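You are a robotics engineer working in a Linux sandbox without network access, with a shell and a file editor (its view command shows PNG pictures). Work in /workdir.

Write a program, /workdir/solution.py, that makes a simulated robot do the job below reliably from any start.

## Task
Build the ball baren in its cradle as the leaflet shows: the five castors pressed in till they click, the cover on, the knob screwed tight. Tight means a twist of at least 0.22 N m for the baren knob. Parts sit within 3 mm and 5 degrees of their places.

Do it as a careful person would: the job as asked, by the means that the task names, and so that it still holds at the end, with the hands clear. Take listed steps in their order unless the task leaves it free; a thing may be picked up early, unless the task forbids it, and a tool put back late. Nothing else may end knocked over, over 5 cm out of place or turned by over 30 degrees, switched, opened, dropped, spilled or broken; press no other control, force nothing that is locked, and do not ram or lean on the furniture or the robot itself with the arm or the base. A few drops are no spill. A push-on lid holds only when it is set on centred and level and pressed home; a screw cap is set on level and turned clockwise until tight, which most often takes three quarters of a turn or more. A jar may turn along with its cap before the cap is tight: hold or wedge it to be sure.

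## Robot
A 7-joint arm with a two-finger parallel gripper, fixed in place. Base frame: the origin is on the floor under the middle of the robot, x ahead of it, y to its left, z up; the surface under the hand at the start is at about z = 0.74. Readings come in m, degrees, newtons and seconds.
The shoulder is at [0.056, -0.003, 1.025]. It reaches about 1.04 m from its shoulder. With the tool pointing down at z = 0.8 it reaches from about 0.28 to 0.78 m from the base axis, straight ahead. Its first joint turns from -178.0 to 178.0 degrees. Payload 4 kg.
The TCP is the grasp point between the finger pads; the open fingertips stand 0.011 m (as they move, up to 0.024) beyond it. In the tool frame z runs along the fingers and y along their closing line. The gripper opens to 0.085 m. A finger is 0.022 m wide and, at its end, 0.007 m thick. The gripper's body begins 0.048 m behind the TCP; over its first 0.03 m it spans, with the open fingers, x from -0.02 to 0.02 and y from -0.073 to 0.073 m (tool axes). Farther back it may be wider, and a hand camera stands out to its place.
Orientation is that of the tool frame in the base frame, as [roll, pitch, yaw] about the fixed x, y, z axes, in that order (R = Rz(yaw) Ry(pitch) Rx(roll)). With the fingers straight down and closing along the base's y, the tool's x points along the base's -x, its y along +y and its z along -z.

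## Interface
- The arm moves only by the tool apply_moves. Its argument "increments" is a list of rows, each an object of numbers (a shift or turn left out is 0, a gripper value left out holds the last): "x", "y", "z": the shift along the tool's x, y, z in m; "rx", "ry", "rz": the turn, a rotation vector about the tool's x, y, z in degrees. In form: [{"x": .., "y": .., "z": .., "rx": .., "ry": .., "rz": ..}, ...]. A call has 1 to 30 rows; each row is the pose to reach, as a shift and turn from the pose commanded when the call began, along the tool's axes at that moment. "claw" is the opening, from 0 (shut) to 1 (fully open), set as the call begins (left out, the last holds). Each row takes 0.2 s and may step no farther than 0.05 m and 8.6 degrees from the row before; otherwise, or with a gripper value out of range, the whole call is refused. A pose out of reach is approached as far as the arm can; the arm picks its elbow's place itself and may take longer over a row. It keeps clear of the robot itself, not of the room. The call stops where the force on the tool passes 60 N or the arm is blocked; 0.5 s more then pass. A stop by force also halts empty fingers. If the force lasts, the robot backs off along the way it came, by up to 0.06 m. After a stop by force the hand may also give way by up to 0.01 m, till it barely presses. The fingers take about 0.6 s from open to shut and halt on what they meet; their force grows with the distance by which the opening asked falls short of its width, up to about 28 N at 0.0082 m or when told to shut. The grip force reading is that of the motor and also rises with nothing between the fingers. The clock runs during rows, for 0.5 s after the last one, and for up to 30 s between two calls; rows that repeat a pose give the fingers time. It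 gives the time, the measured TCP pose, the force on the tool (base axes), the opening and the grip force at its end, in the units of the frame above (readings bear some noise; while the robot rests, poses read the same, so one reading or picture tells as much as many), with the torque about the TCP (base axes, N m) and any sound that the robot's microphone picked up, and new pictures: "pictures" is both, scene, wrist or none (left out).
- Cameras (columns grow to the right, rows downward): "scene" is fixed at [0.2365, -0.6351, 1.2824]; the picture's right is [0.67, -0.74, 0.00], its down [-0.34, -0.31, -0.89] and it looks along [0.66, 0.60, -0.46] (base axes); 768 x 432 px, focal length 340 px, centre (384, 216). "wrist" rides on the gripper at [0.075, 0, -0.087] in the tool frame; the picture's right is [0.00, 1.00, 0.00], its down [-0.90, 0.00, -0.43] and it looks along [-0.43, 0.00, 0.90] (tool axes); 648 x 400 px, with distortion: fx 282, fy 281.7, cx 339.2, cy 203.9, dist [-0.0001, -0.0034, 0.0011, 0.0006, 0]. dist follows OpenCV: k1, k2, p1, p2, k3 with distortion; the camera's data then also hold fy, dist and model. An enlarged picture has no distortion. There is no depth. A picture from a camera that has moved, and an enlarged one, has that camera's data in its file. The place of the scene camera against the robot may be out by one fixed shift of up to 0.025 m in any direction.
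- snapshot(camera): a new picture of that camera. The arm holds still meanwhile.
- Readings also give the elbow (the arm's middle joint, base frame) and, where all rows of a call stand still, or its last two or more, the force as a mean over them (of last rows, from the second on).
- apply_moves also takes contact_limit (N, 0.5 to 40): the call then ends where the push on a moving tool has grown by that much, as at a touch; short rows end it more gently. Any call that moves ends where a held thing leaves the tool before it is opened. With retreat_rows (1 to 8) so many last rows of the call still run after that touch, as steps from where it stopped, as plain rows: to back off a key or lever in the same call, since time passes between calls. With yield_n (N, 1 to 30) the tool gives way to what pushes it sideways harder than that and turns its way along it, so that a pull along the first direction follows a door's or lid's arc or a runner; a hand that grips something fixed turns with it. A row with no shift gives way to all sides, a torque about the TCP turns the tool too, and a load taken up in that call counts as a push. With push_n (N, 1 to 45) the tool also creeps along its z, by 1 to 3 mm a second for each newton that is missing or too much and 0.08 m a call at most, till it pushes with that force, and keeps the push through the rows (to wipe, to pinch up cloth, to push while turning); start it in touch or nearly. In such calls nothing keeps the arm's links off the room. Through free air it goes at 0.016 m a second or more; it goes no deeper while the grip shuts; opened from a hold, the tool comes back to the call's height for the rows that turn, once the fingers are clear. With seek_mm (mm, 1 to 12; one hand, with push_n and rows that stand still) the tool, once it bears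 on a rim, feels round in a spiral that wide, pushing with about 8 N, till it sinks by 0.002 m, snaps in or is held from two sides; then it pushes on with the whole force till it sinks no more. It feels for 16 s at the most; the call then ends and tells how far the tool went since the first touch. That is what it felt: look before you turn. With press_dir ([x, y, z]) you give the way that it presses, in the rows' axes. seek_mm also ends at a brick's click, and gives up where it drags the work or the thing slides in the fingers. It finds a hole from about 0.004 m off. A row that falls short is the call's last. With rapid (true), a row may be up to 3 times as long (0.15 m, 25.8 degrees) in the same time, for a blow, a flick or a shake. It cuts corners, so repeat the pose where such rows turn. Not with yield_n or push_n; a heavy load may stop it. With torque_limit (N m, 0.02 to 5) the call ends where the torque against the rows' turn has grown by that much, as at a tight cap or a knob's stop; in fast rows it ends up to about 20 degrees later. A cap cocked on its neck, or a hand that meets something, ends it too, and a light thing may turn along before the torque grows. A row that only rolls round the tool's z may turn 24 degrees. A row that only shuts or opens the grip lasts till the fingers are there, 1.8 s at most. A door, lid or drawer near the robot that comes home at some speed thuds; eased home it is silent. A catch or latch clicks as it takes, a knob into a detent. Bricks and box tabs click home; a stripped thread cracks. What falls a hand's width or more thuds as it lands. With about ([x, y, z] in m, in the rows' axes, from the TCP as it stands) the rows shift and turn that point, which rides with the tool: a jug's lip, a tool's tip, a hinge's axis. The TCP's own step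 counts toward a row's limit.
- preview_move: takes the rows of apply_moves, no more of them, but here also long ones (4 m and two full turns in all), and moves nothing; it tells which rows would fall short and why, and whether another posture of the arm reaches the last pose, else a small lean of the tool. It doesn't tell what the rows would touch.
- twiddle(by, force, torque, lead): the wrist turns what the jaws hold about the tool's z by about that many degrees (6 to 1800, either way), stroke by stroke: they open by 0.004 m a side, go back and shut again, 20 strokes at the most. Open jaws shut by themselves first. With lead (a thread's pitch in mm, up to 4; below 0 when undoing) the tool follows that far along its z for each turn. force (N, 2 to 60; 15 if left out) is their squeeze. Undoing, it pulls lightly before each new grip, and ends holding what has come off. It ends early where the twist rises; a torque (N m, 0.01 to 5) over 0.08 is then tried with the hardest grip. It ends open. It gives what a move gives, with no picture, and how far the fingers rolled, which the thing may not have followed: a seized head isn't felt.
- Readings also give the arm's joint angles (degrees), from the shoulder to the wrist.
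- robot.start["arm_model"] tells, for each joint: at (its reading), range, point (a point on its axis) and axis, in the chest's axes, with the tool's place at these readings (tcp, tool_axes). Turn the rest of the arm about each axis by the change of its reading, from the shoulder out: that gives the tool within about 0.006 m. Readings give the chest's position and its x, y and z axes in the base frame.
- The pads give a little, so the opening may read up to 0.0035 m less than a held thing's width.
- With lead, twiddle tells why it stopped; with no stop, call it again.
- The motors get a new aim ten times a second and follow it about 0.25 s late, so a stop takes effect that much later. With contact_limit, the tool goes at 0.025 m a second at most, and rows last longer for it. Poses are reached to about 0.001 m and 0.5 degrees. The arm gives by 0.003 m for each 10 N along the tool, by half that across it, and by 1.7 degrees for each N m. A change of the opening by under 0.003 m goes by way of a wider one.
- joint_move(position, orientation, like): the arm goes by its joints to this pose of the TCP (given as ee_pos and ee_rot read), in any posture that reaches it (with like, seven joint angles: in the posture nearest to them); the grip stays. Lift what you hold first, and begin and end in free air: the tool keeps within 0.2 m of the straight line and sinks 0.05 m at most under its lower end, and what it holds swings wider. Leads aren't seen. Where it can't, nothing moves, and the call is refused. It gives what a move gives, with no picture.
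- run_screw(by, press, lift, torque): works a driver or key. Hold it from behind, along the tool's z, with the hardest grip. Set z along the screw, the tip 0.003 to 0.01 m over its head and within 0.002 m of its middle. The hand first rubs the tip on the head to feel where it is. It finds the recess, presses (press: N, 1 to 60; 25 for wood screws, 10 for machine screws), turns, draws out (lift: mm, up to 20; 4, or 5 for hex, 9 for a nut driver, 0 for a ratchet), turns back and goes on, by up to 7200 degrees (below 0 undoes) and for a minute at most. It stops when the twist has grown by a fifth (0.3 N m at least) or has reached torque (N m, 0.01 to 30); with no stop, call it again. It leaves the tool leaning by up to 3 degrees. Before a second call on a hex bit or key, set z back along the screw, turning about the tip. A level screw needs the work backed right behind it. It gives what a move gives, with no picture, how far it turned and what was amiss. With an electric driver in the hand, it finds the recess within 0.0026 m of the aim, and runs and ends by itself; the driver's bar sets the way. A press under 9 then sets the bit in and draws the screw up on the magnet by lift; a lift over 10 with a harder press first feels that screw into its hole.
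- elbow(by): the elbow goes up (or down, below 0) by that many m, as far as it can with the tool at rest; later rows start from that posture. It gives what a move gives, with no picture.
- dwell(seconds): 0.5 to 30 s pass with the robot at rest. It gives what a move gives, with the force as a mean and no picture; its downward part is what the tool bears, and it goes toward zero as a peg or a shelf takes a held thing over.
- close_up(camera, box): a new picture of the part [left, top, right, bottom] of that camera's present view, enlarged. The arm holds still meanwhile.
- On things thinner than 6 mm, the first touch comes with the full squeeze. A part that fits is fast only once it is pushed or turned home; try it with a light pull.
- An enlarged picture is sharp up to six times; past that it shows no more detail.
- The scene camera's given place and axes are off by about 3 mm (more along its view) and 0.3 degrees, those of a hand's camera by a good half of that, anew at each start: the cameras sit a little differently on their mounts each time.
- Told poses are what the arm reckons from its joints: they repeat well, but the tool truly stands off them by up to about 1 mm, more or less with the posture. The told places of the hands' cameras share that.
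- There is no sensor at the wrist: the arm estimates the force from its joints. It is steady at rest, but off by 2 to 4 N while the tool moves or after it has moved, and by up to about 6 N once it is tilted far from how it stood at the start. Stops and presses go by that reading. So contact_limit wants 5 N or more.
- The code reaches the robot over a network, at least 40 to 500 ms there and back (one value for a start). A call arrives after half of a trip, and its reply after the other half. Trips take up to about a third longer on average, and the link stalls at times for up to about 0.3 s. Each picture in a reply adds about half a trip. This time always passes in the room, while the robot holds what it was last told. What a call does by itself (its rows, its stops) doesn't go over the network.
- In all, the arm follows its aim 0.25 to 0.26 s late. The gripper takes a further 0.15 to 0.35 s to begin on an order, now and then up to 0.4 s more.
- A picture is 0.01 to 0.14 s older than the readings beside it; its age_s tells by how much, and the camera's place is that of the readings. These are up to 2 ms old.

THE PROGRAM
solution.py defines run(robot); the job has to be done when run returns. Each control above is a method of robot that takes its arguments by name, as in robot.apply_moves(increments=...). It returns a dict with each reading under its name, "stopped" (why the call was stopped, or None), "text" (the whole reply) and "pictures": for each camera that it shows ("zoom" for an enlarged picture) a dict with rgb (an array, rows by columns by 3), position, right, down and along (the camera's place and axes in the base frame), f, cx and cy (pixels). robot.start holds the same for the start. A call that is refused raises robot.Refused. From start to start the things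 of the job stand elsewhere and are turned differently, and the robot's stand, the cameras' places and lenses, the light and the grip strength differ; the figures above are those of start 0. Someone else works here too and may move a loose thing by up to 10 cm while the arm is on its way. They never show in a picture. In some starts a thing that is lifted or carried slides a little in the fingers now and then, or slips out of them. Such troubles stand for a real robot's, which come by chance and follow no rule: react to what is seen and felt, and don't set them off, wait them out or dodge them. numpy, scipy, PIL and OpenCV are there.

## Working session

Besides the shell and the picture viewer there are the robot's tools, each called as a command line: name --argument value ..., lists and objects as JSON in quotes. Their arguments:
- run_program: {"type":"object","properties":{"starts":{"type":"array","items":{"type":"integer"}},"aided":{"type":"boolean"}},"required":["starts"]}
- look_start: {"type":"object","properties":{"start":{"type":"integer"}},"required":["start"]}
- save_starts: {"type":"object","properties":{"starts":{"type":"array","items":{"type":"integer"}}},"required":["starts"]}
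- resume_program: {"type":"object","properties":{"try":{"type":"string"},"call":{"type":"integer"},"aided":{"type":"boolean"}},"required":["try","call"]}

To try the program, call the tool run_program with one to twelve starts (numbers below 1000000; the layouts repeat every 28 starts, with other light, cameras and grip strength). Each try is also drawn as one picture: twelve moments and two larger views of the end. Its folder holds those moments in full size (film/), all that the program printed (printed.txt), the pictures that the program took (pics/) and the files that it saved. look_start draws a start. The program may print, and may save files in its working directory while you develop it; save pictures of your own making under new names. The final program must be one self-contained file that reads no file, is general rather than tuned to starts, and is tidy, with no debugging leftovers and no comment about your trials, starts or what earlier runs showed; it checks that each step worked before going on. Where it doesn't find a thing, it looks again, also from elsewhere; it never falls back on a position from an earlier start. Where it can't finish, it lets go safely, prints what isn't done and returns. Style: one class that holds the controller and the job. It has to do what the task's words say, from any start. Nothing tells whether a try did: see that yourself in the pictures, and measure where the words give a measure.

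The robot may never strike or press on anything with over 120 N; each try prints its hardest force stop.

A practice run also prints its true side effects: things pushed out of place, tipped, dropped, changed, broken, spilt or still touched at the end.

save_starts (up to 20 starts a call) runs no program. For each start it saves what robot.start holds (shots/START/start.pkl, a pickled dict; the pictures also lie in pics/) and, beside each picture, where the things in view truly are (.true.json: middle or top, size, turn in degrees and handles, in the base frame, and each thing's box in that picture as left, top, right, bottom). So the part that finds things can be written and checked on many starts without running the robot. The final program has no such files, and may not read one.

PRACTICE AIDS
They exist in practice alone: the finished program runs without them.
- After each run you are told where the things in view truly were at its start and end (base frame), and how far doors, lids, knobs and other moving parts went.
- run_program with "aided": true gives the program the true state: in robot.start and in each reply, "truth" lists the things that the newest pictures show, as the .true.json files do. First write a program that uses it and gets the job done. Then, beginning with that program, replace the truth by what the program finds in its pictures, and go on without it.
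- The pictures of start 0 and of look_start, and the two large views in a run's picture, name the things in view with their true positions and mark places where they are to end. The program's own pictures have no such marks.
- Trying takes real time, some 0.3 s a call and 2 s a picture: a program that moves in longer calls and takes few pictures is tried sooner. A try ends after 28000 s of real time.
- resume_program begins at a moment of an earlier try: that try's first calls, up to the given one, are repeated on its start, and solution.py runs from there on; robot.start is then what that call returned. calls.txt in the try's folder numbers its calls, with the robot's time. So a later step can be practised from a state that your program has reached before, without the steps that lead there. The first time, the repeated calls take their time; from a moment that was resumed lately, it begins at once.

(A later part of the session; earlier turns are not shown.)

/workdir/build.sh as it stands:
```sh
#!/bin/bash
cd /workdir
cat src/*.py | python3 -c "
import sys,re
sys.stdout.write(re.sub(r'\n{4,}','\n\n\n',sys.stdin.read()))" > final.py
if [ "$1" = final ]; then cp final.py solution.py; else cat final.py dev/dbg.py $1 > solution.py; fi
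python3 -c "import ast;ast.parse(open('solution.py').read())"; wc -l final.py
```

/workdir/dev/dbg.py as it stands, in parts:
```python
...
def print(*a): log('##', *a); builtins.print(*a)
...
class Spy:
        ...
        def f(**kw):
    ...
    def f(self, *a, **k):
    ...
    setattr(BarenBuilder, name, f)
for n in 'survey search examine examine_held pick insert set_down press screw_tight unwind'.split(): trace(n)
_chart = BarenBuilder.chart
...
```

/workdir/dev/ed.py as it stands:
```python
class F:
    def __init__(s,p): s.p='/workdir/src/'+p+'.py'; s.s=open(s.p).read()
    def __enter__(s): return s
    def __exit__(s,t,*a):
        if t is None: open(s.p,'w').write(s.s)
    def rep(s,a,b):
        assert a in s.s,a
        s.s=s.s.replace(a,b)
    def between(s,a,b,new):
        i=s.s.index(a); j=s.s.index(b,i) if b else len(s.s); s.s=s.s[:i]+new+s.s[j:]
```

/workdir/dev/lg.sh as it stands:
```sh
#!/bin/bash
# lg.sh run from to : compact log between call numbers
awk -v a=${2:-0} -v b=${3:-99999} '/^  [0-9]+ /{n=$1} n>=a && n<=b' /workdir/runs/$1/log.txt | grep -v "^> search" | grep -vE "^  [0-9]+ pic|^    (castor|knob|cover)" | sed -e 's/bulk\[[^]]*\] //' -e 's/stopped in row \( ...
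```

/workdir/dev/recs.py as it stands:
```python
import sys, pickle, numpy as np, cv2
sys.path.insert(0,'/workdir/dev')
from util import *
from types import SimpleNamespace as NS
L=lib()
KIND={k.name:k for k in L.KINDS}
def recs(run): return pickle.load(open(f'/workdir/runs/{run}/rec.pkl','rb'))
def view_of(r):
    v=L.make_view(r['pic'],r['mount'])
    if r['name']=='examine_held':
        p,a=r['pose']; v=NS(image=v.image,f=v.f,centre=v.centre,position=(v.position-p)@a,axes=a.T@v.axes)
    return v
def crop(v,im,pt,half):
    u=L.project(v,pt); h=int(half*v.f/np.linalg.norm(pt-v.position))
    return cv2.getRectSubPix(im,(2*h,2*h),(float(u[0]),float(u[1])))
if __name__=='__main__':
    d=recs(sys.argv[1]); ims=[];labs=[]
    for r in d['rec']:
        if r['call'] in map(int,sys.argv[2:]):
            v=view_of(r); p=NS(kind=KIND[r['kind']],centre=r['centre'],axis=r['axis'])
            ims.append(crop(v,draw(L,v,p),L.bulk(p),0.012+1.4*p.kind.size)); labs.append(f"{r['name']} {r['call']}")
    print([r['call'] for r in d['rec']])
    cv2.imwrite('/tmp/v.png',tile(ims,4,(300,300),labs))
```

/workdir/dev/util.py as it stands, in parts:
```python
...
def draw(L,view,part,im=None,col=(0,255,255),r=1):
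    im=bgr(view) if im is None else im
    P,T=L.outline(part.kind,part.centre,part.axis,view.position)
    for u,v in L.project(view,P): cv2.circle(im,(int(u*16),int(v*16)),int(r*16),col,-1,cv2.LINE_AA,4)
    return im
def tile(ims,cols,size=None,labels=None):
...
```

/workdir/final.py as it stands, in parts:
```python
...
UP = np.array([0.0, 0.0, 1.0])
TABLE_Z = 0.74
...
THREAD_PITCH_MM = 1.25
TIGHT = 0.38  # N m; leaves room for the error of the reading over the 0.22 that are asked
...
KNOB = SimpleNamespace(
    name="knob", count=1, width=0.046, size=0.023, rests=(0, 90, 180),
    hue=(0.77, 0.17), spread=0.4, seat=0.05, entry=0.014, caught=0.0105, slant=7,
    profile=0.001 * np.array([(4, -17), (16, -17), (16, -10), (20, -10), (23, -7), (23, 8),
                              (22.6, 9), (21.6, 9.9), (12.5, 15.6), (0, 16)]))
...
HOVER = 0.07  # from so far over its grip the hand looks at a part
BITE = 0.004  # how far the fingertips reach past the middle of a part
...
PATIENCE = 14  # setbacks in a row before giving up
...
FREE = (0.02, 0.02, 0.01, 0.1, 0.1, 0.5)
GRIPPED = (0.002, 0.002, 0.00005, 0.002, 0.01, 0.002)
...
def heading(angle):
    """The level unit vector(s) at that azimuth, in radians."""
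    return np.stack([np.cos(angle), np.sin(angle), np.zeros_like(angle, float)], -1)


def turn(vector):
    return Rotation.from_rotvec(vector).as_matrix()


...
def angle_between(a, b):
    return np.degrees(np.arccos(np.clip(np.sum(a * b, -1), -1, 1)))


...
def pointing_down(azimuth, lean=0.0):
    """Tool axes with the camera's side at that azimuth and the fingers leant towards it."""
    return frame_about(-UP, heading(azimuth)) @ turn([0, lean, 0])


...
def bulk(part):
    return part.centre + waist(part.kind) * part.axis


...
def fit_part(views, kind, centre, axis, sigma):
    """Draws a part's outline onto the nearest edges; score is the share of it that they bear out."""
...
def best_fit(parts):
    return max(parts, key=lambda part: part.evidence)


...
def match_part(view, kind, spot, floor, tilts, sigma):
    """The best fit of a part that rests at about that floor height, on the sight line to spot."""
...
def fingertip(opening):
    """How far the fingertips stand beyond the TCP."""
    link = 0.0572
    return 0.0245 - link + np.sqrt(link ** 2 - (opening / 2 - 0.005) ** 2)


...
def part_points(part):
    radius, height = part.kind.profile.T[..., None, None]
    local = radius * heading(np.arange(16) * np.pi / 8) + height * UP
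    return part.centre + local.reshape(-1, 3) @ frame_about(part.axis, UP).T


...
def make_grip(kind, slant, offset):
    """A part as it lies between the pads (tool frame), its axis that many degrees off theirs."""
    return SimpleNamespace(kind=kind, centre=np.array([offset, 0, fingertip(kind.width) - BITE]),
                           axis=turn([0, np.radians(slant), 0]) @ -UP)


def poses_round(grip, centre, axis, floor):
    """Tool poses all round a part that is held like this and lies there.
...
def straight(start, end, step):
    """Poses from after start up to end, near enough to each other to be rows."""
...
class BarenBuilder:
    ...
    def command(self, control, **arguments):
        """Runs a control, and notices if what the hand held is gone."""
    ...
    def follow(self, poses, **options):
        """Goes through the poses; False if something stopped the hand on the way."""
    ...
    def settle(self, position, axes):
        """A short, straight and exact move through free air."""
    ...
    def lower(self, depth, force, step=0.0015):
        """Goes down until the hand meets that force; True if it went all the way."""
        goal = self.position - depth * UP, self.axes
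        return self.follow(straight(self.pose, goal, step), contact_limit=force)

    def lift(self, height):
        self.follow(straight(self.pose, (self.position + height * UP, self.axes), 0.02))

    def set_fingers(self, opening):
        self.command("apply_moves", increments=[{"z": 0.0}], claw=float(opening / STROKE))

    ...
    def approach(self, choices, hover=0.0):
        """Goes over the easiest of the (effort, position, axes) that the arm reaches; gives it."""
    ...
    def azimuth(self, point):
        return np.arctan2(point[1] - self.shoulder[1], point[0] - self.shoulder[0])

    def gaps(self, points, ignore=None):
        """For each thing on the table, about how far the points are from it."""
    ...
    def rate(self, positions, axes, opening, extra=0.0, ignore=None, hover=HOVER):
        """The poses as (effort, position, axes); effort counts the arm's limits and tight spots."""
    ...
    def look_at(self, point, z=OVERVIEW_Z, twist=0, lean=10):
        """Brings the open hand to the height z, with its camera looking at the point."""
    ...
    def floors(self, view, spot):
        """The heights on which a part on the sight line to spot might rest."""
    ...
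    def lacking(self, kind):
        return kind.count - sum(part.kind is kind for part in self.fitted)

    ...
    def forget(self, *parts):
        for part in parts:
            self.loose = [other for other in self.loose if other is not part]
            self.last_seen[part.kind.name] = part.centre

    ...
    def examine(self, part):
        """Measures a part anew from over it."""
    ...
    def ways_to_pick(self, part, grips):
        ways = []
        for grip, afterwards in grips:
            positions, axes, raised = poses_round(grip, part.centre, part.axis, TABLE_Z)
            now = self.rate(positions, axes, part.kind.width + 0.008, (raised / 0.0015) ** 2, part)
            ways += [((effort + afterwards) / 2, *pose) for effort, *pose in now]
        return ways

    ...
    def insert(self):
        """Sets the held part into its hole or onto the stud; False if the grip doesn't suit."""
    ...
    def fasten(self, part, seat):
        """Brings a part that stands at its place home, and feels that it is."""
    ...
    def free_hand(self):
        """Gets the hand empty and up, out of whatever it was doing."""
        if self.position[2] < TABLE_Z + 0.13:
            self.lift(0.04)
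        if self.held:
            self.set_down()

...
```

```bash
cd /workdir && cat > /tmp/e6.py <<'EOF'
import sys; sys.path.insert(0,'dev')
from ed import F
with F('d_parts') as f:
    f.between("    fits = []", None, """    guesses.sort(key=lambda guess: -guess[0])
    return best_fit(fit_part([view], kind, centre, axis, sigma) for _, centre, axis in guesses[:10])


""")
    f.rep("floor, tilts, sigma, tries=30):","floor, tilts, sigma):")
with F('a_head') as f:
    f.between("GRIPPED =", None, "GRIPPED = (0.002, 0.002, 0.002, 0.002, 0.1, 0.002)\n\n\n")
    f.rep("TIGHT = 0.38", "TIGHT = 0.36")
    f.rep("TOPPLING =", "SQUEEZE = 0.009  # asked to shut this much more than they can, the fingers grip their hardest\nTOPPLING =")
with F('g_job') as f:
    f.rep("""        if self.held and self.reply["opening"] < self.held.kind.width - 0.008:
""","""        if self.held and (self.reply["opening"] < self.held.kind.width - 0.007
                          or "left the tool" in self.reply["text"]):
""")
    f.between("        for tilts in (kind.rests, range(15", "        if part.score < 0.55", """        part = fit_part([view], kind, part.centre, part.axis, FREE)
        for tilts in (kind.rests, range(15, max(kind.rests[-1], 46), 15)):
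            part = best_fit([part, *(match_part(view, kind, spot, floor, tilts, FREE)
                                     for floor in self.floors(view, spot))])
            if part.score > 0.65:
                break
""")
    f.between("        part = fit_part([view], held.kind, held.centre, held.axis, GRIPPED)", "        if part.score > 0.35", """        fits = [fit_part([view], held.kind, held.centre + [x, 0, z],
                         turn([0, swivel, 0]) @ held.axis, GRIPPED)
                for x in (-0.002, 0, 0.002) for z in (0, 0.003, 0.006) for swivel in (-0.2, 0, 0.2)]
        part = max(fits, key=lambda fit: fit.score - angle_between(fit.axis, held.axis) / 80
                   - np.linalg.norm(fit.centre - held.centre) / 0.04)
""")
    f.rep("if part.score > 0.35:", "if part.score > 0.45:")
    f.rep("""        if not ways:
            self.look_at(part.centre, TABLE_Z + 0.2)
            part = self.examine(part)
            ways = self.ways_to_pick(part, grips)
""","""        if not ways or part is self.hemmed_in:
            self.look_at(part.centre, TABLE_Z + 0.2)
            self.draw_out(self.examine(part))
            raise RuntimeError(f"the {kind.name} had to be drawn into the open")
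""")
    f.between("        self.set_fingers(kind.width + 0.008)\n        self.settle(", "        centre, axis = (seen.centre", """        if not self.straddle(position, axes, kind.width + 0.008):
            self.hemmed_in = seen
            raise RuntimeError(f"the fingers met something on their way to the {kind.name}")
""")
    f.rep("""        self.set_fingers(0)
        self.forget(seen)""","""        self.set_fingers(kind.width - SQUEEZE)
        self.forget(seen)""")
    f.rep("""    def pick(self, kind):""",'''    def straddle(self, position, axes, opening):
        """Comes down to a grip from straight above; False if the fingers meet something."""
        self.set_fingers(opening)
        self.settle(position + 0.04 * UP, axes)
        self.lower(self.position[2] - position[2], 8, 0.003)
        return self.position[2] < position[2] + 0.002

    def draw_out(self, part):
        """Drags a part that is hemmed in into the open, by whichever two of its sides are free."""
        middle, ways = bulk(part), []
        girth = 2 * np.linalg.norm((part_points(part) - middle)[:, :2], axis=1).max()
        opening = min(girth, part.kind.width + 0.014) + 0.004
        for slant, offset in itertools.product(range(-45, 46, 15), (-0.007, 0, 0.007)):
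            grip = make_grip(part.kind, slant, offset)
            positions, axes, _ = poses_round(grip, middle, UP, TABLE_Z)
            ways += self.rate(positions, axes, opening, abs(offset) / 0.005, part)
        if not self.straddle(*self.approach(ways, HOVER), opening):
            raise RuntimeError(f"the fingers didn't get round the {part.kind.name}")
        self.set_fingers(0)
        self.forget(part)
        shifts = heading(np.radians(np.arange(0, 360, 10)))[:, None] * np.arange(1, 11)[:, None] * 0.005
        room = np.min(list(self.gaps(middle + shifts)), 0) - part.kind.size
        shift = shifts[np.argmax(np.sum(np.minimum(room, 20 * room), 1)), -1]
        self.follow(straight(self.pose, (self.position + shift + 0.003 * UP, self.axes), 0.004),
                    contact_limit=6)
        self.set_fingers(opening)

    def pick(self, kind):''')
    f.rep("        self.loose, self.fitted = [], []\n","        self.loose, self.fitted = [], []\n        self.hemmed_in = None\n")
    f.between("    def screw_tight(", "    def fasten(", '''    def twist(self):
        """Rolls the hand on by a few small steps; gives the mean torque that it met."""
        readings = []
        for _ in range(3):
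            self.command("apply_moves", increments=[{"rz": 0.6}])
            readings.append(self.reply["moment"][2])
        return np.mean(readings)

    def screw_tight(self, seat):
        """Runs the knob down its thread, then tightens it by small steps to a measured twist."""
        position = seat + (fingertip(KNOB.width) - BITE) * UP
        axes, opening = pointing_down(self.azimuth(seat) + 0.5), KNOB.width + 0.012
        if not self.straddle(*self.approach([(0, position, axes)], 0.04), opening):
            raise RuntimeError("the fingers didn't get round the knob")
        for _ in range(5):
            self.command("twiddle", by=720, force=20, torque=0.3, lead=THREAD_PITCH_MM)
            if self.reply["stopped"]:
                break
        self.command("apply_moves", increments=[{"rz": -20.0}, {"rz": -40.0}])
        slack = self.twist()
        self.set_fingers(0)
        tight = any(self.twist() - slack > TIGHT for _ in range(15))
        self.set_fingers(opening)
        self.lift(0.04)
        if not tight:
            raise RuntimeError("the knob turns without getting tight")

''')
    f.rep("self.screw_tight(part, seat)","self.screw_tight(seat)")
    f.rep("""        while self.setbacks < PATIENCE and self.lacking(KNOB):
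            try:
                if self.setbacks:
                    self.free_hand()
""","""        upset = False
        while self.setbacks < PATIENCE and self.lacking(KNOB):
            try:
                if upset:
                    self.free_hand()
                upset = False
""")
    f.rep("""                self.setbacks += 1
                print""","""                self.setbacks += 1
                upset = True
                print""")
    f.rep("""        self.settle(position + slack * UP, axes)
""","")
EOF
python3 /tmp/e6.py; sed -i "s/screw_tight unwind/screw_tight unwind draw_out/" dev/dbg.py; ./build.sh; python3 -m pyflakes final.py 2>&1 | head
```

```text
1189 final.py
python3.13: No module named pyflakes
```

run_program --starts '[12,10,14,17,23,25,4,11,15,16,1,2]' --aided true

```text
start 12: the program ran to its end; ended at 781 s after 314 calls; force stops 0; side effects: none; picture: runs/016_start12/film.png
truly, at the start (base frame, m): baren cover middle [0.711, 0.266, 0.751], turned -54.0 degrees; ball castor middle [0.509, 0.589, 0.754], turned -46.0 degrees; ball castor middle [0.276, 0.416, 0.754], turned 108.0 degrees; ball castor middle [0.432, 0.315, 0.754], turned -16.0 degrees; ball castor middle [0.528, 0.508, 0.752], turned 49.0 degrees; ball castor middle [0.231, 0.484, 0.754], turned -43.0 degrees; baren knob middle [0.526, 0.201, 0.756], turned -113.0 degrees; diamond pattern ring middle [0.244, 0.675, 0.748], turned -31.0 degrees; striped ring middle [0.184, 0.735, 0.748], turned -51.0 degrees; ribbed ring middle [0.301, 0.732, 0.748], turned -57.0 degrees; end disc middle [0.24, 0.792, 0.745], turned -45.0 degrees; roller arbor middle [0.149, 0.856, 0.847], turned -45.0 degrees
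truly, at the end (base frame, m): baren cover middle [0.562, 0.421, 0.788], turned -38.0 degrees; baren knob middle [0.562, 0.421, 0.816], turned -118.0 degrees; baren sole middle [0.566, 0.424, 0.784], turned -46.0 degrees; baren leaflet middle [0.74, 0.63, 0.873], turned -58.0 degrees
Trying again: the castor had to be drawn into the open.
The baren is built and its knob is tight.

start 10: the program ran to its end; ended at 757 s after 329 calls; force stops 0; side effects: none; picture: runs/016_start10/film.png
truly, at the start (base frame, m): baren cover middle [0.583, -0.344, 0.751], turned 77.0 degrees; ball castor middle [0.63, -0.059, 0.754], turned -162.0 degrees; ball castor middle [0.445, -0.023, 0.754], turned 159.0 degrees; ball castor middle [0.625, 0.139, 0.752], turned -8.0 degrees; ball castor middle [0.649, 0.149, 0.754], turned 127.0 degrees; ball castor middle [0.492, -0.137, 0.752], turned -96.0 degrees; baren knob middle [0.393, -0.221, 0.756], turned 34.0 degrees; baren sole middle [0.6, -0.15, 0.784], turned -90.0 degrees; baren leaflet middle [0.821, -0.035, 0.873], turned -85.0 degrees
truly, at the end (base frame, m): baren cover middle [0.596, -0.149, 0.788], turned 89.0 degrees; baren knob middle [0.595, -0.15, 0.816], turned 32.0 degrees; baren sole middle [0.6, -0.15, 0.784], turned -91.0 degrees; baren leaflet middle [0.821, -0.035, 0.873], turned -85.0 degrees
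Trying again: the castor needs another grip.
Trying again: the castor needs another grip.
The baren is built and its knob is tight.

start 14: the program ran to its end; ended at 689 s after 306 calls; force stops 0; side effects: none; picture: runs/016_start14/film.png
truly, at the start (base frame, m): baren cover middle [0.576, -0.377, 0.751], turned -5.0 degrees; ball castor middle [0.441, -0.148, 0.754], turned 57.0 degrees; ball castor middle [0.371, -0.089, 0.754], turned -139.0 degrees; ball castor middle [0.588, 0.146, 0.752], turned -4.0 degrees; ball castor middle [0.635, 0.189, 0.754], turned -137.0 degrees; ball castor middle [0.447, 0.103, 0.754], turned -85.0 degrees; baren knob middle [0.381, -0.368, 0.756], turned -73.0 degrees; baren sole middle [0.6, -0.15, 0.784], turned -90.0 degrees; orange t-shirt middle [0.425, -0.606, 0.772], its own corners (two of the hem, then the upper outer ends) [[0.457, -0.627, 0.741], [0.457, -0.608, 0.743], [0.409, -0.515, 0.741], [0.489, -0.667, 0.746]], the middle of its top edge [0.314, -0.64, 0.744], 21% lying open
truly, at the end (base frame, m): baren cover middle [0.595, -0.15, 0.788], turned 5.0 degrees; baren knob middle [0.595, -0.15, 0.816], turned -71.0 degrees; baren sole middle [0.6, -0.15, 0.784], turned -91.0 degrees; baren leaflet middle [0.881, -0.144, 0.873], turned -72.0 degrees
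Trying again: the castor needs another grip.
The baren is built and its knob is tight.

start 17: the program ran to its end; ended at 763 s after 345 calls; force stops 0; side effects: none; picture: runs/016_start17/film.png
truly, at the start (base frame, m): baren cover middle [0.574, 0.259, 0.751], turned -49.0 degrees; ball castor middle [0.573, 0.493, 0.754], turned 77.0 degrees; ball castor middle [0.289, 0.299, 0.754], turned 143.0 degrees; ball castor middle [0.351, 0.69, 0.754], turned 169.0 degrees; ball castor middle [0.406, 0.462, 0.751], turned -68.0 degrees; ball castor middle [0.239, 0.515, 0.754], turned -20.0 degrees; baren knob middle [0.402, 0.314, 0.756], turned -30.0 degrees; baren sole middle [0.495, 0.424, 0.784], turned -45.0 degrees
truly, at the end (base frame, m): baren cover middle [0.492, 0.421, 0.788], turned -42.0 degrees; baren knob middle [0.491, 0.421, 0.816], turned -56.0 degrees; baren sole middle [0.495, 0.424, 0.784], turned -46.0 degrees
Trying again: the castor had to be drawn into the open.
Trying again: the castor needs another grip.
Trying again: the castor lies otherwise than was thought.
The baren is built and its knob is tight.

start 23: the program ran to its end; ended at 670 s after 307 calls; force stops 0; side effects: none; picture: runs/016_start23/film.png
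truly, at the start (base frame, m): baren cover middle [0.665, -0.202, 0.751], turned -168.0 degrees; ball castor middle [0.413, 0.098, 0.754], turned -171.0 degrees; ball castor middle [0.43, 0.268, 0.754], turned -93.0 degrees; ball castor middle [0.456, -0.021, 0.754], turned -144.0 degrees; ball castor middle [0.657, 0.093, 0.752], turned 80.0 degrees; ball castor middle [0.729, 0.118, 0.754], turned 101.0 degrees; baren knob middle [0.526, -0.257, 0.756], turned -81.0 degrees; diamond pattern ring middle [0.55, 0.355, 0.748], turned -76.0 degrees; striped ring middle [0.55, 0.44, 0.748], turned -96.0 degrees; ribbed ring middle [0.63, 0.355, 0.748], turned -102.0 degrees; end disc middle [0.63, 0.44, 0.745], turned -90.0 degrees; roller arbor middle [0.61, 0.55, 0.847], turned -90.0 degrees; roller handle middle [0.695, 0.395, 0.77], turned 90.0 degrees; baren sole middle [0.6, -0.05, 0.784], turned -90.0 degrees
truly, at the end (base frame, m): baren cover middle [0.595, -0.05, 0.788], turned -163.0 degrees; baren knob middle [0.595, -0.05, 0.816], turned -88.0 degrees; baren sole middle [0.6, -0.05, 0.784], turned -91.0 degrees; baren leaflet middle [0.873, -0.024, 0.873], turned -93.0 degrees
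Trying again: the castor needs another grip.
Trying again: the castor lies otherwise than was thought.
The baren is built and its knob is tight.

start 25: the program ran to its end; ended at 795 s after 338 calls; force stops 0; side effects: none; picture: runs/016_start25/film.png
truly, at the start (base frame, m): baren cover middle [0.395, 0.251, 0.751], turned 39.0 degrees; ball castor middle [0.308, 0.653, 0.752], turned -136.0 degrees; ball castor middle [0.307, 0.339, 0.754], turned 95.0 degrees; ball castor middle [0.511, 0.584, 0.754], turned -89.0 degrees; ball castor middle [0.288, 0.417, 0.754], turned -72.0 degrees; ball castor middle [0.352, 0.428, 0.754], turned 105.0 degrees; baren knob middle [0.546, 0.283, 0.756], turned 128.0 degrees; orange t-shirt middle [0.694, -0.022, 0.772], its own corners (two of the hem, then the upper outer ends) [[0.732, -0.015, 0.741], [0.718, -0.001, 0.743], [0.619, 0.031, 0.741], [0.783, -0.02, 0.746]], the middle of its top edge [0.639, -0.125, 0.744], 21% lying open
truly, at the end (base frame, m): baren cover middle [0.492, 0.421, 0.788], turned 102.0 degrees; baren knob middle [0.491, 0.421, 0.816], turned 118.0 degrees; baren sole middle [0.495, 0.424, 0.784], turned -46.0 degrees; baren leaflet middle [0.611, 0.679, 0.873], turned -45.0 degrees
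Trying again: the castor needs another grip.
Trying again: the cover slipped out of the fingers.
The baren is built and its knob is tight.

start 4: the program ran to its end; ended at 658 s after 291 calls; force stops 0; side effects: none; picture: runs/016_start4/film.png
truly, at the start (base frame, m): baren cover middle [0.554, 0.358, 0.751], turned -38.0 degrees; ball castor middle [0.288, 0.386, 0.754], turned -137.0 degrees; ball castor middle [0.433, 0.596, 0.754], turned -143.0 degrees; ball castor middle [0.261, 0.456, 0.754], turned -140.0 degrees; ball castor middle [0.209, 0.701, 0.754], turned 52.0 degrees; ball castor middle [0.362, 0.713, 0.754], turned 43.0 degrees; baren knob middle [0.372, 0.339, 0.756], turned 132.0 degrees; baren sole middle [0.46, 0.46, 0.784], turned -45.0 degrees; diamond pattern ring middle [0.138, 0.711, 0.748], turned -31.0 degrees; ribbed ring middle [0.194, 0.767, 0.748], turned -57.0 degrees
truly, at the end (base frame, m): baren cover middle [0.456, 0.457, 0.788], turned -23.0 degrees; baren knob middle [0.456, 0.456, 0.816], turned 112.0 degrees; baren sole middle [0.46, 0.459, 0.784], turned -46.0 degrees; baren leaflet middle [0.607, 0.734, 0.873], turned -34.0 degrees
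The baren is built and its knob is tight.

start 11: the program ran to its end; ended at 780 s after 367 calls; force stops 0; side effects: none; picture: runs/016_start11/film.png
truly, at the start (base frame, m): baren cover middle [0.751, 0.23, 0.751], turned 35.0 degrees; ball castor middle [0.399, 0.541, 0.754], turned 37.0 degrees; ball castor middle [0.305, 0.355, 0.754], turned -122.0 degrees; ball castor middle [0.463, 0.314, 0.754], turned 167.0 degrees; ball castor middle [0.42, 0.268, 0.754], turned 171.0 degrees; ball castor middle [0.556, 0.48, 0.754], turned -25.0 degrees; baren knob middle [0.578, 0.1, 0.756], turned 59.0 degrees; diamond pattern ring middle [0.279, 0.569, 0.748], turned -31.0 degrees; baren sole middle [0.601, 0.318, 0.784], turned -45.0 degrees; ribbed ring middle [0.336, 0.626, 0.748], turned -57.0 degrees; striped ring middle [0.219, 0.629, 0.748], turned -51.0 degrees; roller handle middle [0.354, 0.7, 0.77], turned 135.0 degrees; end disc middle [0.276, 0.686, 0.745], turned -45.0 degrees; baren leaflet middle [0.714, 0.541, 0.873], turned -44.0 degrees
truly, at the end (base frame, m): baren cover middle [0.597, 0.315, 0.788], turned 59.0 degrees; baren knob middle [0.598, 0.315, 0.816], turned 54.0 degrees; baren sole middle [0.601, 0.318, 0.784], turned -46.0 degrees; baren leaflet middle [0.714, 0.541, 0.873], turned -44.0 degrees
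Trying again: the fingers didn't get the castor squarely.
Trying again: the castor needs another grip.
Trying again: the castor slipped out of the fingers.
Trying again: the castor needs another grip.
Trying again: the castor lies otherwise than was thought.
Trying again: the castor needs another grip.
The baren is built and its knob is tight.

start 15: the program ran to its end; ended at 615 s after 278 calls; force stops 0; side effects: none; picture: runs/016_start15/film.png
truly, at the start (base frame, m): baren cover middle [0.708, 0.099, 0.751], turned -143.0 degrees; ball castor middle [0.382, 0.374, 0.754], turned 98.0 degrees; ball castor middle [0.662, 0.466, 0.754], turned -56.0 degrees; ball castor middle [0.466, 0.212, 0.754], turned 40.0 degrees; ball castor middle [0.413, 0.337, 0.754], turned -9.0 degrees; ball castor middle [0.497, 0.549, 0.754], turned 18.0 degrees; baren knob middle [0.563, 0.125, 0.756], turned 12.0 degrees; baren sole middle [0.601, 0.318, 0.784], turned -45.0 degrees
truly, at the end (base frame, m): baren cover middle [0.598, 0.315, 0.788], turned -124.0 degrees; baren knob middle [0.598, 0.315, 0.816], turned 13.0 degrees; baren sole middle [0.601, 0.318, 0.784], turned -46.0 degrees
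The baren is built and its knob is tight.

start 16: the program ran to its end; ended at 650 s after 414 calls; force stops 0; side effects: none; picture: runs/016_start16/film.png
truly, at the start (base frame, m): baren cover middle [0.599, 0.371, 0.751], turned -134.0 degrees; ball castor middle [0.475, 0.723, 0.754], turned -104.0 degrees; ball castor middle [0.426, 0.567, 0.754], turned 74.0 degrees; ball castor middle [0.331, 0.469, 0.754], turned -40.0 degrees; ball castor middle [0.409, 0.411, 0.754], turned -118.0 degrees; ball castor middle [0.257, 0.73, 0.754], turned 3.0 degrees; baren knob middle [0.541, 0.183, 0.756], turned -72.0 degrees; baren sole middle [0.495, 0.495, 0.784], turned -45.0 degrees
truly, at the end (base frame, m): baren cover middle [0.492, 0.492, 0.788], turned -119.0 degrees; baren knob middle [0.463, 0.289, 0.756], turned -103.0 degrees; baren sole middle [0.495, 0.495, 0.784], turned -45.0 degrees
Trying again: the castor slipped out of the fingers.
Trying again: the fingers met something on their way to the castor.
Trying again: the castor had to be drawn into the open.
Trying again: the knob lies otherwise than was thought.
Trying again: the knob lies otherwise than was thought.
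Trying again: the knob slipped out of the fingers.
Trying again: the knob needs another grip.
Trying again: the knob slipped out of the fingers.
Trying again: the knob needs another grip.
Trying again: the knob lies otherwise than was thought.
Trying again: the knob lies otherwise than was thought.
Trying again: the knob needs another grip.
Trying again: the knob lies otherwise than was thought.
Trying again: the knob lies otherwise than was thought.
Trying again: the knob needs another grip.
Trying again: the knob lies otherwise than was thought.
Trying again: the knob lies otherwise than was thought.
Not done, still to be fitted: 1 knob(s).

start 1: the program ran to its end; ended at 609 s after 293 calls; force stops 0; side effects: none; picture: runs/016_start1/film.png
truly, at the start (base frame, m): baren cover middle [0.587, 0.299, 0.751], turned -36.0 degrees; ball castor middle [0.165, 0.513, 0.754], turned -160.0 degrees; ball castor middle [0.153, 0.612, 0.754], turned -14.0 degrees; ball castor middle [0.321, 0.357, 0.754], turned 171.0 degrees; ball castor middle [0.251, 0.357, 0.754], turned -141.0 degrees; ball castor middle [0.248, 0.444, 0.754], turned 86.0 degrees; baren knob middle [0.445, 0.276, 0.756], turned -134.0 degrees; baren sole middle [0.46, 0.46, 0.784], turned -45.0 degrees
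truly, at the end (base frame, m): baren cover middle [0.456, 0.456, 0.788], turned -13.0 degrees; baren knob middle [0.456, 0.456, 0.816], turned 112.0 degrees; baren sole middle [0.46, 0.459, 0.784], turned -46.0 degrees; baren leaflet middle [0.593, 0.699, 0.873], turned -62.0 degrees
Trying again: the knob isn't where it was.
The baren is built and its knob is tight.

start 2: the program ran to its end; ended at 684 s after 307 calls; force stops 0; side effects: none; picture: runs/016_start2/film.png
truly, at the start (base frame, m): baren cover middle [0.53, -0.385, 0.751], turned 72.0 degrees; ball castor middle [0.405, 0.055, 0.754], turned 47.0 degrees; ball castor middle [0.442, 0.115, 0.754], turned 158.0 degrees; ball castor middle [0.466, -0.106, 0.754], turned -152.0 degrees; ball castor middle [0.693, -0.115, 0.754], turned 132.0 degrees; ball castor middle [0.404, -0.138, 0.754], turned 139.0 degrees; baren knob middle [0.686, -0.351, 0.756], turned 165.0 degrees; baren sole middle [0.6, -0.2, 0.784], turned -90.0 degrees; orange t-shirt middle [0.425, -0.656, 0.772], its own corners (two of the hem, then the upper outer ends) [[0.457, -0.678, 0.741], [0.457, -0.658, 0.743], [0.409, -0.566, 0.741], [0.489, -0.718, 0.746]], the middle of its top edge [0.314, -0.69, 0.744], 21% lying open
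truly, at the end (base frame, m): baren cover middle [0.595, -0.2, 0.788], turned 90.0 degrees; baren knob middle [0.595, -0.2, 0.816], turned -172.0 degrees; baren sole middle [0.6, -0.2, 0.784], turned -91.0 degrees; baren leaflet middle [0.881, -0.168, 0.873], turned -80.0 degrees
Trying again: the knob needs another grip.
The baren is built and its knob is tight.
```

```bash
cd /workdir; n=$(grep -m1 "^> pick knob" runs/016_start16/log.txt | awk '{print $NF}'); W=150 dev/lg.sh 016_start16 $n 420 | grep -E "^##|->|truth|PREV|left the|snap|thud|seek|excess|conta=5"
```

```text
   truth [0.541, 0.183, 0.756] 0 tool [0.0005 0.0002 0.0892]
   -> knob c[0.5393 0.1822 0.7560] a[0.00 -0.00 -1.00] s0.61
## Trying again: the knob lies otherwise than was thought.
   truth [0.541, 0.183, 0.756] 0 tool [0.0018 0.0000 0.0877]
   -> knob c[0.5407 0.1825 0.7570] a[0.00 -0.00 1.00] s0.95
## Trying again: the knob lies otherwise than was thought.
   truth [0.541, 0.183, 0.756] 0 tool [0.0012 -0.0002 0.0888]
   -> knob c[0.5404 0.1828 0.7570] a[0.00 -0.00 1.00] s0.93
  303 3 t472.4 p[0.5411 0.1829 0.8150] F[1 -0 -2] Mz-0.03 o0.0374 j[26 42 9 91 -8 48 7] stopped in row 3: the held thing left the tool
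## Trying again: the knob slipped out of the fingers.
   truth [0.504, 0.249, 0.757] 180 tool [0.0398 -0.0001 0.1828]
   -> knob c[0.5026 0.2490 0.7560] a[-0.00 -0.00 -1.00] s0.83
   truth [0.504, 0.249, 0.757] 180 tool [-0.0076 0.0006 0.0851]
   -> knob c[0.5031 0.2491 0.7560] a[0.00 -0.00 -1.00] s0.75
## Trying again: the knob needs another grip.
  324 8 t505.0 p[0.4301 0.3097 0.8185] F[-2 2 -3] Mz-0.14 o0.0367 j[71 54 1 98 58 66 72] stopped in row 8: the held thing left the tool
## Trying again: the knob slipped out of the fingers.
   truth [0.481, 0.277, 0.756] 180 tool [0.0362 0.0018 0.1927]
   -> knob c[0.4802 0.2765 0.7560] a[0.00 0.00 -1.00] s0.83
   truth [0.481, 0.277, 0.756] 180 tool [0.0101 -0.0015 0.0866]
   -> knob c[0.4806 0.2771 0.7560] a[0.00 -0.00 -1.00] s0.77
## Trying again: the knob needs another grip.
  346 18 conta=5 t541.2 p[0.4283 0.3089 0.7743] F[-3 1 -1] Mz-0.07 o0.0456 j[104 74 56 101 -0 37 -82] 
   truth [0.464, 0.288, 0.756] 180 tool [0.0267 -0.0194 0.0937]
   -> knob c[0.4553 0.2852 0.7625] a[-1.00 0.07 -0.00] s0.57
## Trying again: the knob lies otherwise than was thought.
   truth [0.464, 0.288, 0.756] 180 tool [0.0181 -0.0035 0.0924]
   -> knob c[0.4631 0.2876 0.7560] a[0.00 0.00 -1.00] s0.74
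## Trying again: the knob lies otherwise than was thought.
   truth [0.464, 0.288, 0.756] 180 tool [0.0016 -0.0006 0.0878]
   -> knob c[0.4632 0.2876 0.7560] a[0.00 0.00 -1.00] s0.72
## Trying again: the knob needs another grip.
  372 17 conta=5 t581.0 p[0.4331 0.3144 0.7746] F[-4 3 -4] Mz0.15 o0.046 j[71 71 8 69 39 85 -115] 
   truth [0.458, 0.278, 0.756] 180 tool [0.0457 -0.0039 0.0897]
   -> knob c[0.4537 0.2820 0.7625] a[-0.69 0.72 0.00] s0.63
## Trying again: the knob lies otherwise than was thought.
   truth [0.458, 0.278, 0.756] 180 tool [0.0252 0.0124 0.0889]
   -> knob c[0.4574 0.2778 0.7560] a[-0.00 0.00 -1.00] s0.72
## Trying again: the knob lies otherwise than was thought.
   truth [0.458, 0.278, 0.756] 180 tool [-0.0085 0.0002 0.0869]
   -> knob c[0.4575 0.2783 0.7560] a[0.00 0.00 -1.00] s0.75
## Trying again: the knob needs another grip.
  398 18 conta=5 t624.9 p[0.4287 0.3095 0.7782] F[-2 3 -2] Mz-0.08 o0.046 j[54 64 -27 96 76 84 60] 
   truth [0.463, 0.289, 0.756] 180 tool [0.0328 -0.0009 0.0978]
   -> knob c[0.4564 0.2896 0.7625] a[-0.88 0.48 0.00] s0.58
## Trying again: the knob lies otherwise than was thought.
   truth [0.463, 0.289, 0.756] 180 tool [0.0166 -0.0022 0.0920]
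   -> knob c[0.4630 0.2882 0.7560] a[0.00 -0.00 -1.00] s0.72
## Trying again: the knob lies otherwise than was thought.
## Not done, still to be fitted: 1 knob(s).
```

```bash
cd /workdir && cat > /tmp/k.py <<'EOF'
import sys,glob; sys.path.insert(0,'/workdir/dev')
from recs import *
ims=[];labs=[]
for run in '016_start16 016_start1 015_start8 015_start12 014_start0'.split():
    for r in recs(run)['rec']:
        if r['kind']=='knob' and r['name']=='examine' and r['truth']:
            v=view_of(r); t=r['truth'][0]
            F=[L.match_part(v,L.KNOB,np.array(t['centre']),0.74,[tl],L.FREE) for tl in (0,90,180)]
            print(run,r['call'],t['tilt'],' | '.join(f'{f.score:.2f} {f.evidence:3.0f}' for f in F), round(1000*np.linalg.norm(r['centre']-t['centre'])))
            f=F[t['tilt']//90]
            ims.append(crop(v,draw(L,v,f),f.centre,0.032)); labs.append(f"{run} {r['call']}")
I=(1,4,5,7,8,9)
cv2.imwrite('/tmp/v.png',tile([ims[i] for i in I],3,(330,330),[labs[i] for i in I]))
EOF
python3 /tmp/k.py
```

```text
016_start16 71 0 0.99  48 | 0.70  19 | 0.64  21 2
016_start16 288 0 0.94  41 | 0.65  27 | 0.68  38 1
016_start16 293 0 0.96  47 | 0.67  28 | 0.68  39 2
016_start16 298 0 0.94  43 | 0.61  21 | 0.69  40 1
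016_start16 311 180 0.99  48 | 0.65  18 | 0.83  72 1
016_start16 315 180 0.92  34 | 0.62  20 | 0.75  52 2
016_start16 333 180 0.99  48 | 0.63  16 | 0.85  64 1
016_start16 337 180 0.92  42 | 0.63  14 | 0.78  65 1
016_start16 353 180 0.87  28 | 0.59  16 | 0.72  42 28
016_start16 358 180 0.92  44 | 0.61  20 | 0.76  58 11
016_start16 363 180 0.93  44 | 0.65  24 | 0.74  51 1
016_start16 378 180 0.73  15 | 0.59  17 | 0.66  31 31
016_start16 383 180 0.89  38 | 0.71  31 | 0.73  49 9
016_start16 388 180 0.95  40 | 0.58  14 | 0.76  53 1
016_start16 405 180 0.78  19 | 0.61  18 | 0.66  31 29
016_start16 410 180 0.91  42 | 0.61  20 | 0.72  47 9
016_start1 62 0 1.00  48 | 0.54   9 | 0.62  23 2
016_start1 223 0 0.80  26 | 0.55  13 | 0.59  20 70
016_start1 230 0 1.00  48 | 0.57  12 | 0.61  19 2
016_start1 234 0 0.97  53 | 0.54  13 | 0.59  22 2
015_start8 68 0 0.98  47 | 0.57  11 | 0.57  18 1
015_start8 240 0 0.94  39 | 0.59  12 | 0.59  19 3
015_start8 248 0 0.95  39 | 0.58  11 | 0.49  10 1
015_start8 267 0 1.00  48 | 0.44   3 | 0.55  12 3
015_start8 276 0 1.00  49 | 0.45   5 | 0.55  12 2
015_start12 63 0 1.00  48 | 0.64  17 | 0.68  31 2
014_start0 67 0 0.82  23 | 0.46   4 | 0.43   5 2
014_start0 319 0 0.92  35 | 0.47   5 | 0.49   9 2
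014_start0 342 90 0.40   1 | 0.77  29 | 0.30   1 2
014_start0 346 90 0.53   5 | 0.91  64 | 0.36   3 1
```

View /tmp/v.png

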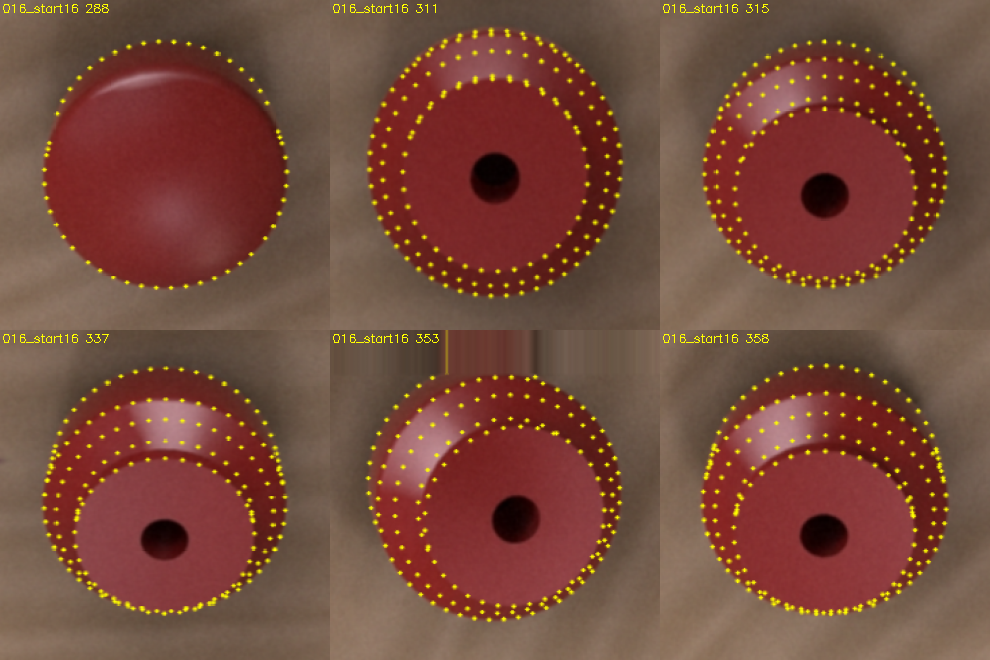

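```bash
cd /workdir && cat > /tmp/e7.py <<'EOF'
import sys; sys.path.insert(0,'dev')
from ed import F
with F('b_geom') as f:
    f.rep("""    rows = []
    for i, (radius, height)""","""    # A bore in the foot weighs much, as it alone may tell which end is up.
    bore = np.arange(0, 2 * np.pi, 0.16) if corners[0, 0] and bias[0] > 0 else []
    rows = [(*corners[0], b, 0, 0, 1) for b in bore]
    for i, (radius, height)""")
EOF
python3 /tmp/e7.py
cat > /tmp/k4.py <<'EOF'
import sys,glob,itertools; sys.path.insert(0,'/workdir/dev')
from recs import *
D=[]
for run in '016_start16 014_start0'.split():
    for r in recs(run)['rec']:
        if r['kind']=='knob' and r['name']=='examine' and r['truth'] and r['truth'][0]['tilt']>10 and np.linalg.norm(r['centre']-r['truth'][0]['centre'])<0.015:
            v=view_of(r); t=r['truth'][0]
            D.append((v,L.match_part(v,L.KNOB,np.array(t['centre']),0.74,[t['tilt']],L.FREE)))
for rb,rn,h1,h2 in [(4.2,rn,h1,h2) for rn in (15.5,16) for h1 in (-13,-12,-11,-10) for h2 in (-8,-7)]:
    L.KNOB.profile=0.001*np.array([(rb,-17),(rn,-17),(rn,h1),(22.5,h2),(22.5,8),(22.1,9),(21.1,9.9),(12.5,15.5),(0,16)])
    s=[L.fit_part([v],L.KNOB,f.centre,f.axis,L.FREE).score for v,f in D]
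    print(rb,rn,h1,h2,round(np.mean(s[:-2]),3),np.round(s[-2:],2))
EOF
python3 /tmp/k4.py
for s in 16 ; do n=$(grep -B3 -m1 "fingers met" runs/016_start$s/log.txt | grep -oE "^  [0-9]+" | tail -1); W=170 dev/lg.sh 016_start$s $((n-10)) $((n+16)); done
n=$(grep -m1 "^> pick knob" runs/016_start2/log.txt | awk '{print $NF}'); W=150 dev/lg.sh 016_start2 $n $((n+16))
```

```text
4.2 15.5 -13 -8 0.814 [0.85 0.83]
4.2 15.5 -13 -7 0.854 [0.92 0.92]
4.2 15.5 -12 -8 0.815 [0.84 0.83]
4.2 15.5 -12 -7 0.854 [0.85 0.94]
4.2 15.5 -11 -8 0.805 [0.77 0.83]
4.2 15.5 -11 -7 0.844 [0.79 0.94]
4.2 15.5 -10 -8 0.791 [0.76 0.83]
4.2 15.5 -10 -7 0.828 [0.76 0.94]
4.2 16 -13 -8 0.907 [0.84 0.83]
4.2 16 -13 -7 0.919 [0.89 0.91]
4.2 16 -12 -8 0.889 [0.83 0.83]
4.2 16 -12 -7 0.901 [0.82 0.92]
4.2 16 -11 -8 0.872 [0.77 0.83]
4.2 16 -11 -7 0.884 [0.77 0.92]
4.2 16 -10 -8 0.869 [0.76 0.83]
4.2 16 -10 -7 0.88 [0.73 0.92]
  179 22 t262.1 p[0.5244 0.4736 0.8218] F[-0 1 -2] Mz-0.13 o0.0 j[51 60 16 49 -15 72 -38] 
  180 19 conta=6 t266.6 p[0.5243 0.4735 0.8006] F[1 1 -1] Mz-0.05 o0.0 j[51 62 16 50 -15 70 -38] heard: snap | STOP19 
  181 14 conta=14 t268.9 p[0.5244 0.4736 0.8006] F[1 1 -1] Mz0.0 o0.0 j[51 62 16 50 -15 70 -38] STOP8 
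   excess 0.5
  182 2 t270.0 p[0.5239 0.4729 0.8303] F[-0 0 -2] Mz0.01 o0.0 j[51 60 16 49 -14 73 -38] 
> pick castor call 182
  183 1 claw=1.0 t273.0 p[0.5238 0.4730 0.8300] F[0 0 -2] Mz-0.02 o0.0846 j[51 60 16 49 -14 73 -38] 
  185 21 t277.9 p[0.4251 0.5668 0.8522] F[-1 1 -1] Mz-0.08 o0.0846 j[53 62 -12 41 10 78 78] 
> examine castor c[0.4246 0.5665 0.7615] a[0.00 0.00 1.00] s0.88 call 185
   truth [0.426, 0.567, 0.754] 0 tool [-0.0012 0.0009 0.0982]
   -> castor c[0.4245 0.5667 0.7615] a[0.00 -0.00 1.00] s0.77
  187 1 claw=0.38 t280.3 p[0.4253 0.5667 0.8521] F[0 1 -1] Mz-0.11 o0.0324 j[53 62 -12 41 10 78 78] 
  188 2 t281.3 p[0.4244 0.5670 0.8218] F[1 1 -1] Mz-0.05 o0.0324 j[54 63 -11 44 11 74 78] 
  189 14 conta=8 t284.7 p[0.4253 0.5675 0.7845] F[-0 2 3] Mz0.04 o0.0324 j[53 65 -11 46 11 69 77] 
## Trying again: the fingers met something on their way to the castor.
  190 3 t285.9 p[0.4253 0.5674 0.8221] F[0 2 -2] Mz0.01 o0.0324 j[53 63 -12 44 11 74 78] 
> pick castor call 190
  191 1 claw=1.0 t289.1 p[0.4254 0.5673 0.8217] F[0 1 -2] Mz-0.08 o0.085 j[54 63 -12 44 11 74 78] 
  193 15 t292.9 p[0.3880 0.5086 0.9399] F[-0 1 -2] Mz0.0 o0.085 j[61 38 7 74 -5 59 4] 
> examine castor c[0.4245 0.5667 0.7615] a[0.00 -0.00 1.00] s0.77 call 193
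   truth [0.426, 0.567, 0.754] 0 tool [0.0357 0.0003 0.1953]
   -> castor c[0.4249 0.5665 0.7615] a[0.00 0.00 1.00] s0.86
> draw_out castor c[0.4249 0.5665 0.7615] a[0.00 0.00 1.00] s0.86 call 194
  196 13 t297.5 p[0.4291 0.5607 0.8425] F[-0 1 -2] Mz-0.08 o0.085 j[54 62 -10 43 9 76 70] 
  197 1 claw=0.33 t298.9 p[0.4291 0.5607 0.8428] F[0 1 -2] Mz-0.08 o0.0277 j[54 61 -10 43 9 76 70] 
  198 2 t299.9 p[0.4288 0.5612 0.8137] F[1 3 -1] Mz0.08 o0.0277 j[53 63 -10 45 9 73 70] 
  199 14 conta=8 t303.3 p[0.4294 0.5614 0.7739] F[-1 3 -1] Mz-0.05 o0.0277 j[53 66 -10 47 9 68 69] 
  200 1 claw=0.0 t304.5 p[0.4295 0.5614 0.7739] F[1 2 -1] Mz-0.05 o0.0238 j[53 66 -10 47 9 68 69] 
  201 13 conta=6 t307.7 p[0.4721 0.5860 0.7766] F[0 2 -3] Mz0.11 o0.0238 j[53 76 -9 23 9 82 73] 
  202 1 claw=0.33 t309.0 p[0.4723 0.5860 0.7773] F[0 1 -2] Mz0.1 o0.0281 j[53 75 -9 23 9 82 73] 
## Trying again: the castor had to be drawn into the open.
  203 3 t310.2 p[0.4723 0.5857 0.8162] F[1 2 -2] Mz-0.19 o0.0281 j[53 74 -9 20 9 87 74] 
  204 1 claw=1.0 t311.8 p[0.4725 0.5859 0.8169] F[-0 2 -2] Mz0.0 o0.0846 j[53 74 -9 19 9 87 74] 
  225 2 t382.8 p[0.5610 -0.1891 0.8384] F[0 1 -0] Mz-0.05 o0.0 j[-18 42 4 84 -3 53 3] 
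> pick knob call 225
  226 1 claw=1.0 t385.0 p[0.5610 -0.1893 0.8377] F[0 1 -0] Mz0.03 o0.0848 j[-19 42 4 84 -4 53 3] 
  228 9 t388.1 p[0.6818 -0.3508 0.8446] F[-0 -0 2] Mz0.15 o0.0848 j[-28 61 6 42 -6 69 5] 
> examine knob c[0.6847 -0.3521 0.7570] a[0.00 -0.00 1.00] s0.89 call 228
   truth [0.686, -0.351, 0.756] 0 tool [-0.0073 -0.0017 0.0884]
   -> knob c[0.6850 -0.3521 0.7570] a[-0.00 -0.00 1.00] s0.87
  230 1 claw=0.64 t390.6 p[0.6825 -0.3510 0.8443] F[1 1 2] Mz0.11 o0.0541 j[-28 61 6 42 -6 69 5] 
  231 2 t391.8 p[0.6828 -0.3515 0.8148] F[2 2 2] Mz0.01 o0.0541 j[-28 63 6 45 -6 64 5] 
  232 14 conta=8 t395.4 p[0.6823 -0.3511 0.7739] F[0 1 3] Mz0.17 o0.0541 j[-28 65 6 47 -6 60 5] 
  233 1 claw=0.44 t397.1 p[0.6823 -0.3510 0.7741] F[-0 0 2] Mz0.25 o0.0449 j[-28 65 6 47 -6 60 5] 
  234 3 t398.5 p[0.6826 -0.3515 0.8135] F[0 -1 1] Mz0.04 o0.0449 j[-28 63 6 45 -6 64 5] 
> insert call 234
## Trying again: the knob needs another grip.
  235 3 t399.9 p[0.6826 -0.3509 0.8541] F[1 2 1] Mz0.03 o0.0449 j[-28 60 6 42 -6 70 5] 
> set_down call 235
  237 13 t404.0 p[0.4008 -0.2519 0.7995] F[-1 -0 3] Mz0.06 o0.0449 j[-45 34 -7 116 -1 25 41] 
  238 18 conta=5 t408.7 p[0.4012 -0.2520 0.7738] F[0 1 3] Mz0.32 o0.0449 j[-45 37 -7 116 -1 21 41] STOP18 
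  239 1 claw=0.61 t410.5 p[0.4012 -0.2520 0.7738] F[1 0 2] Mz0.33 o0.052 j[-45 37 -7 116 -1 21 41] 
  240 2 t411.7 p[0.4012 -0.2518 0.8034] F[1 0 2] Mz0.04 o0.052 j[-45 33 -7 116 -1 26 41] 
> pick knob call 240
  241 1 claw=1.0 t413.6 p[0.4015 -0.2521 0.8036] F[0 2 2] Mz-0.02 o0.0848 j[-45 33 -7 116 -1 26 41] 
```

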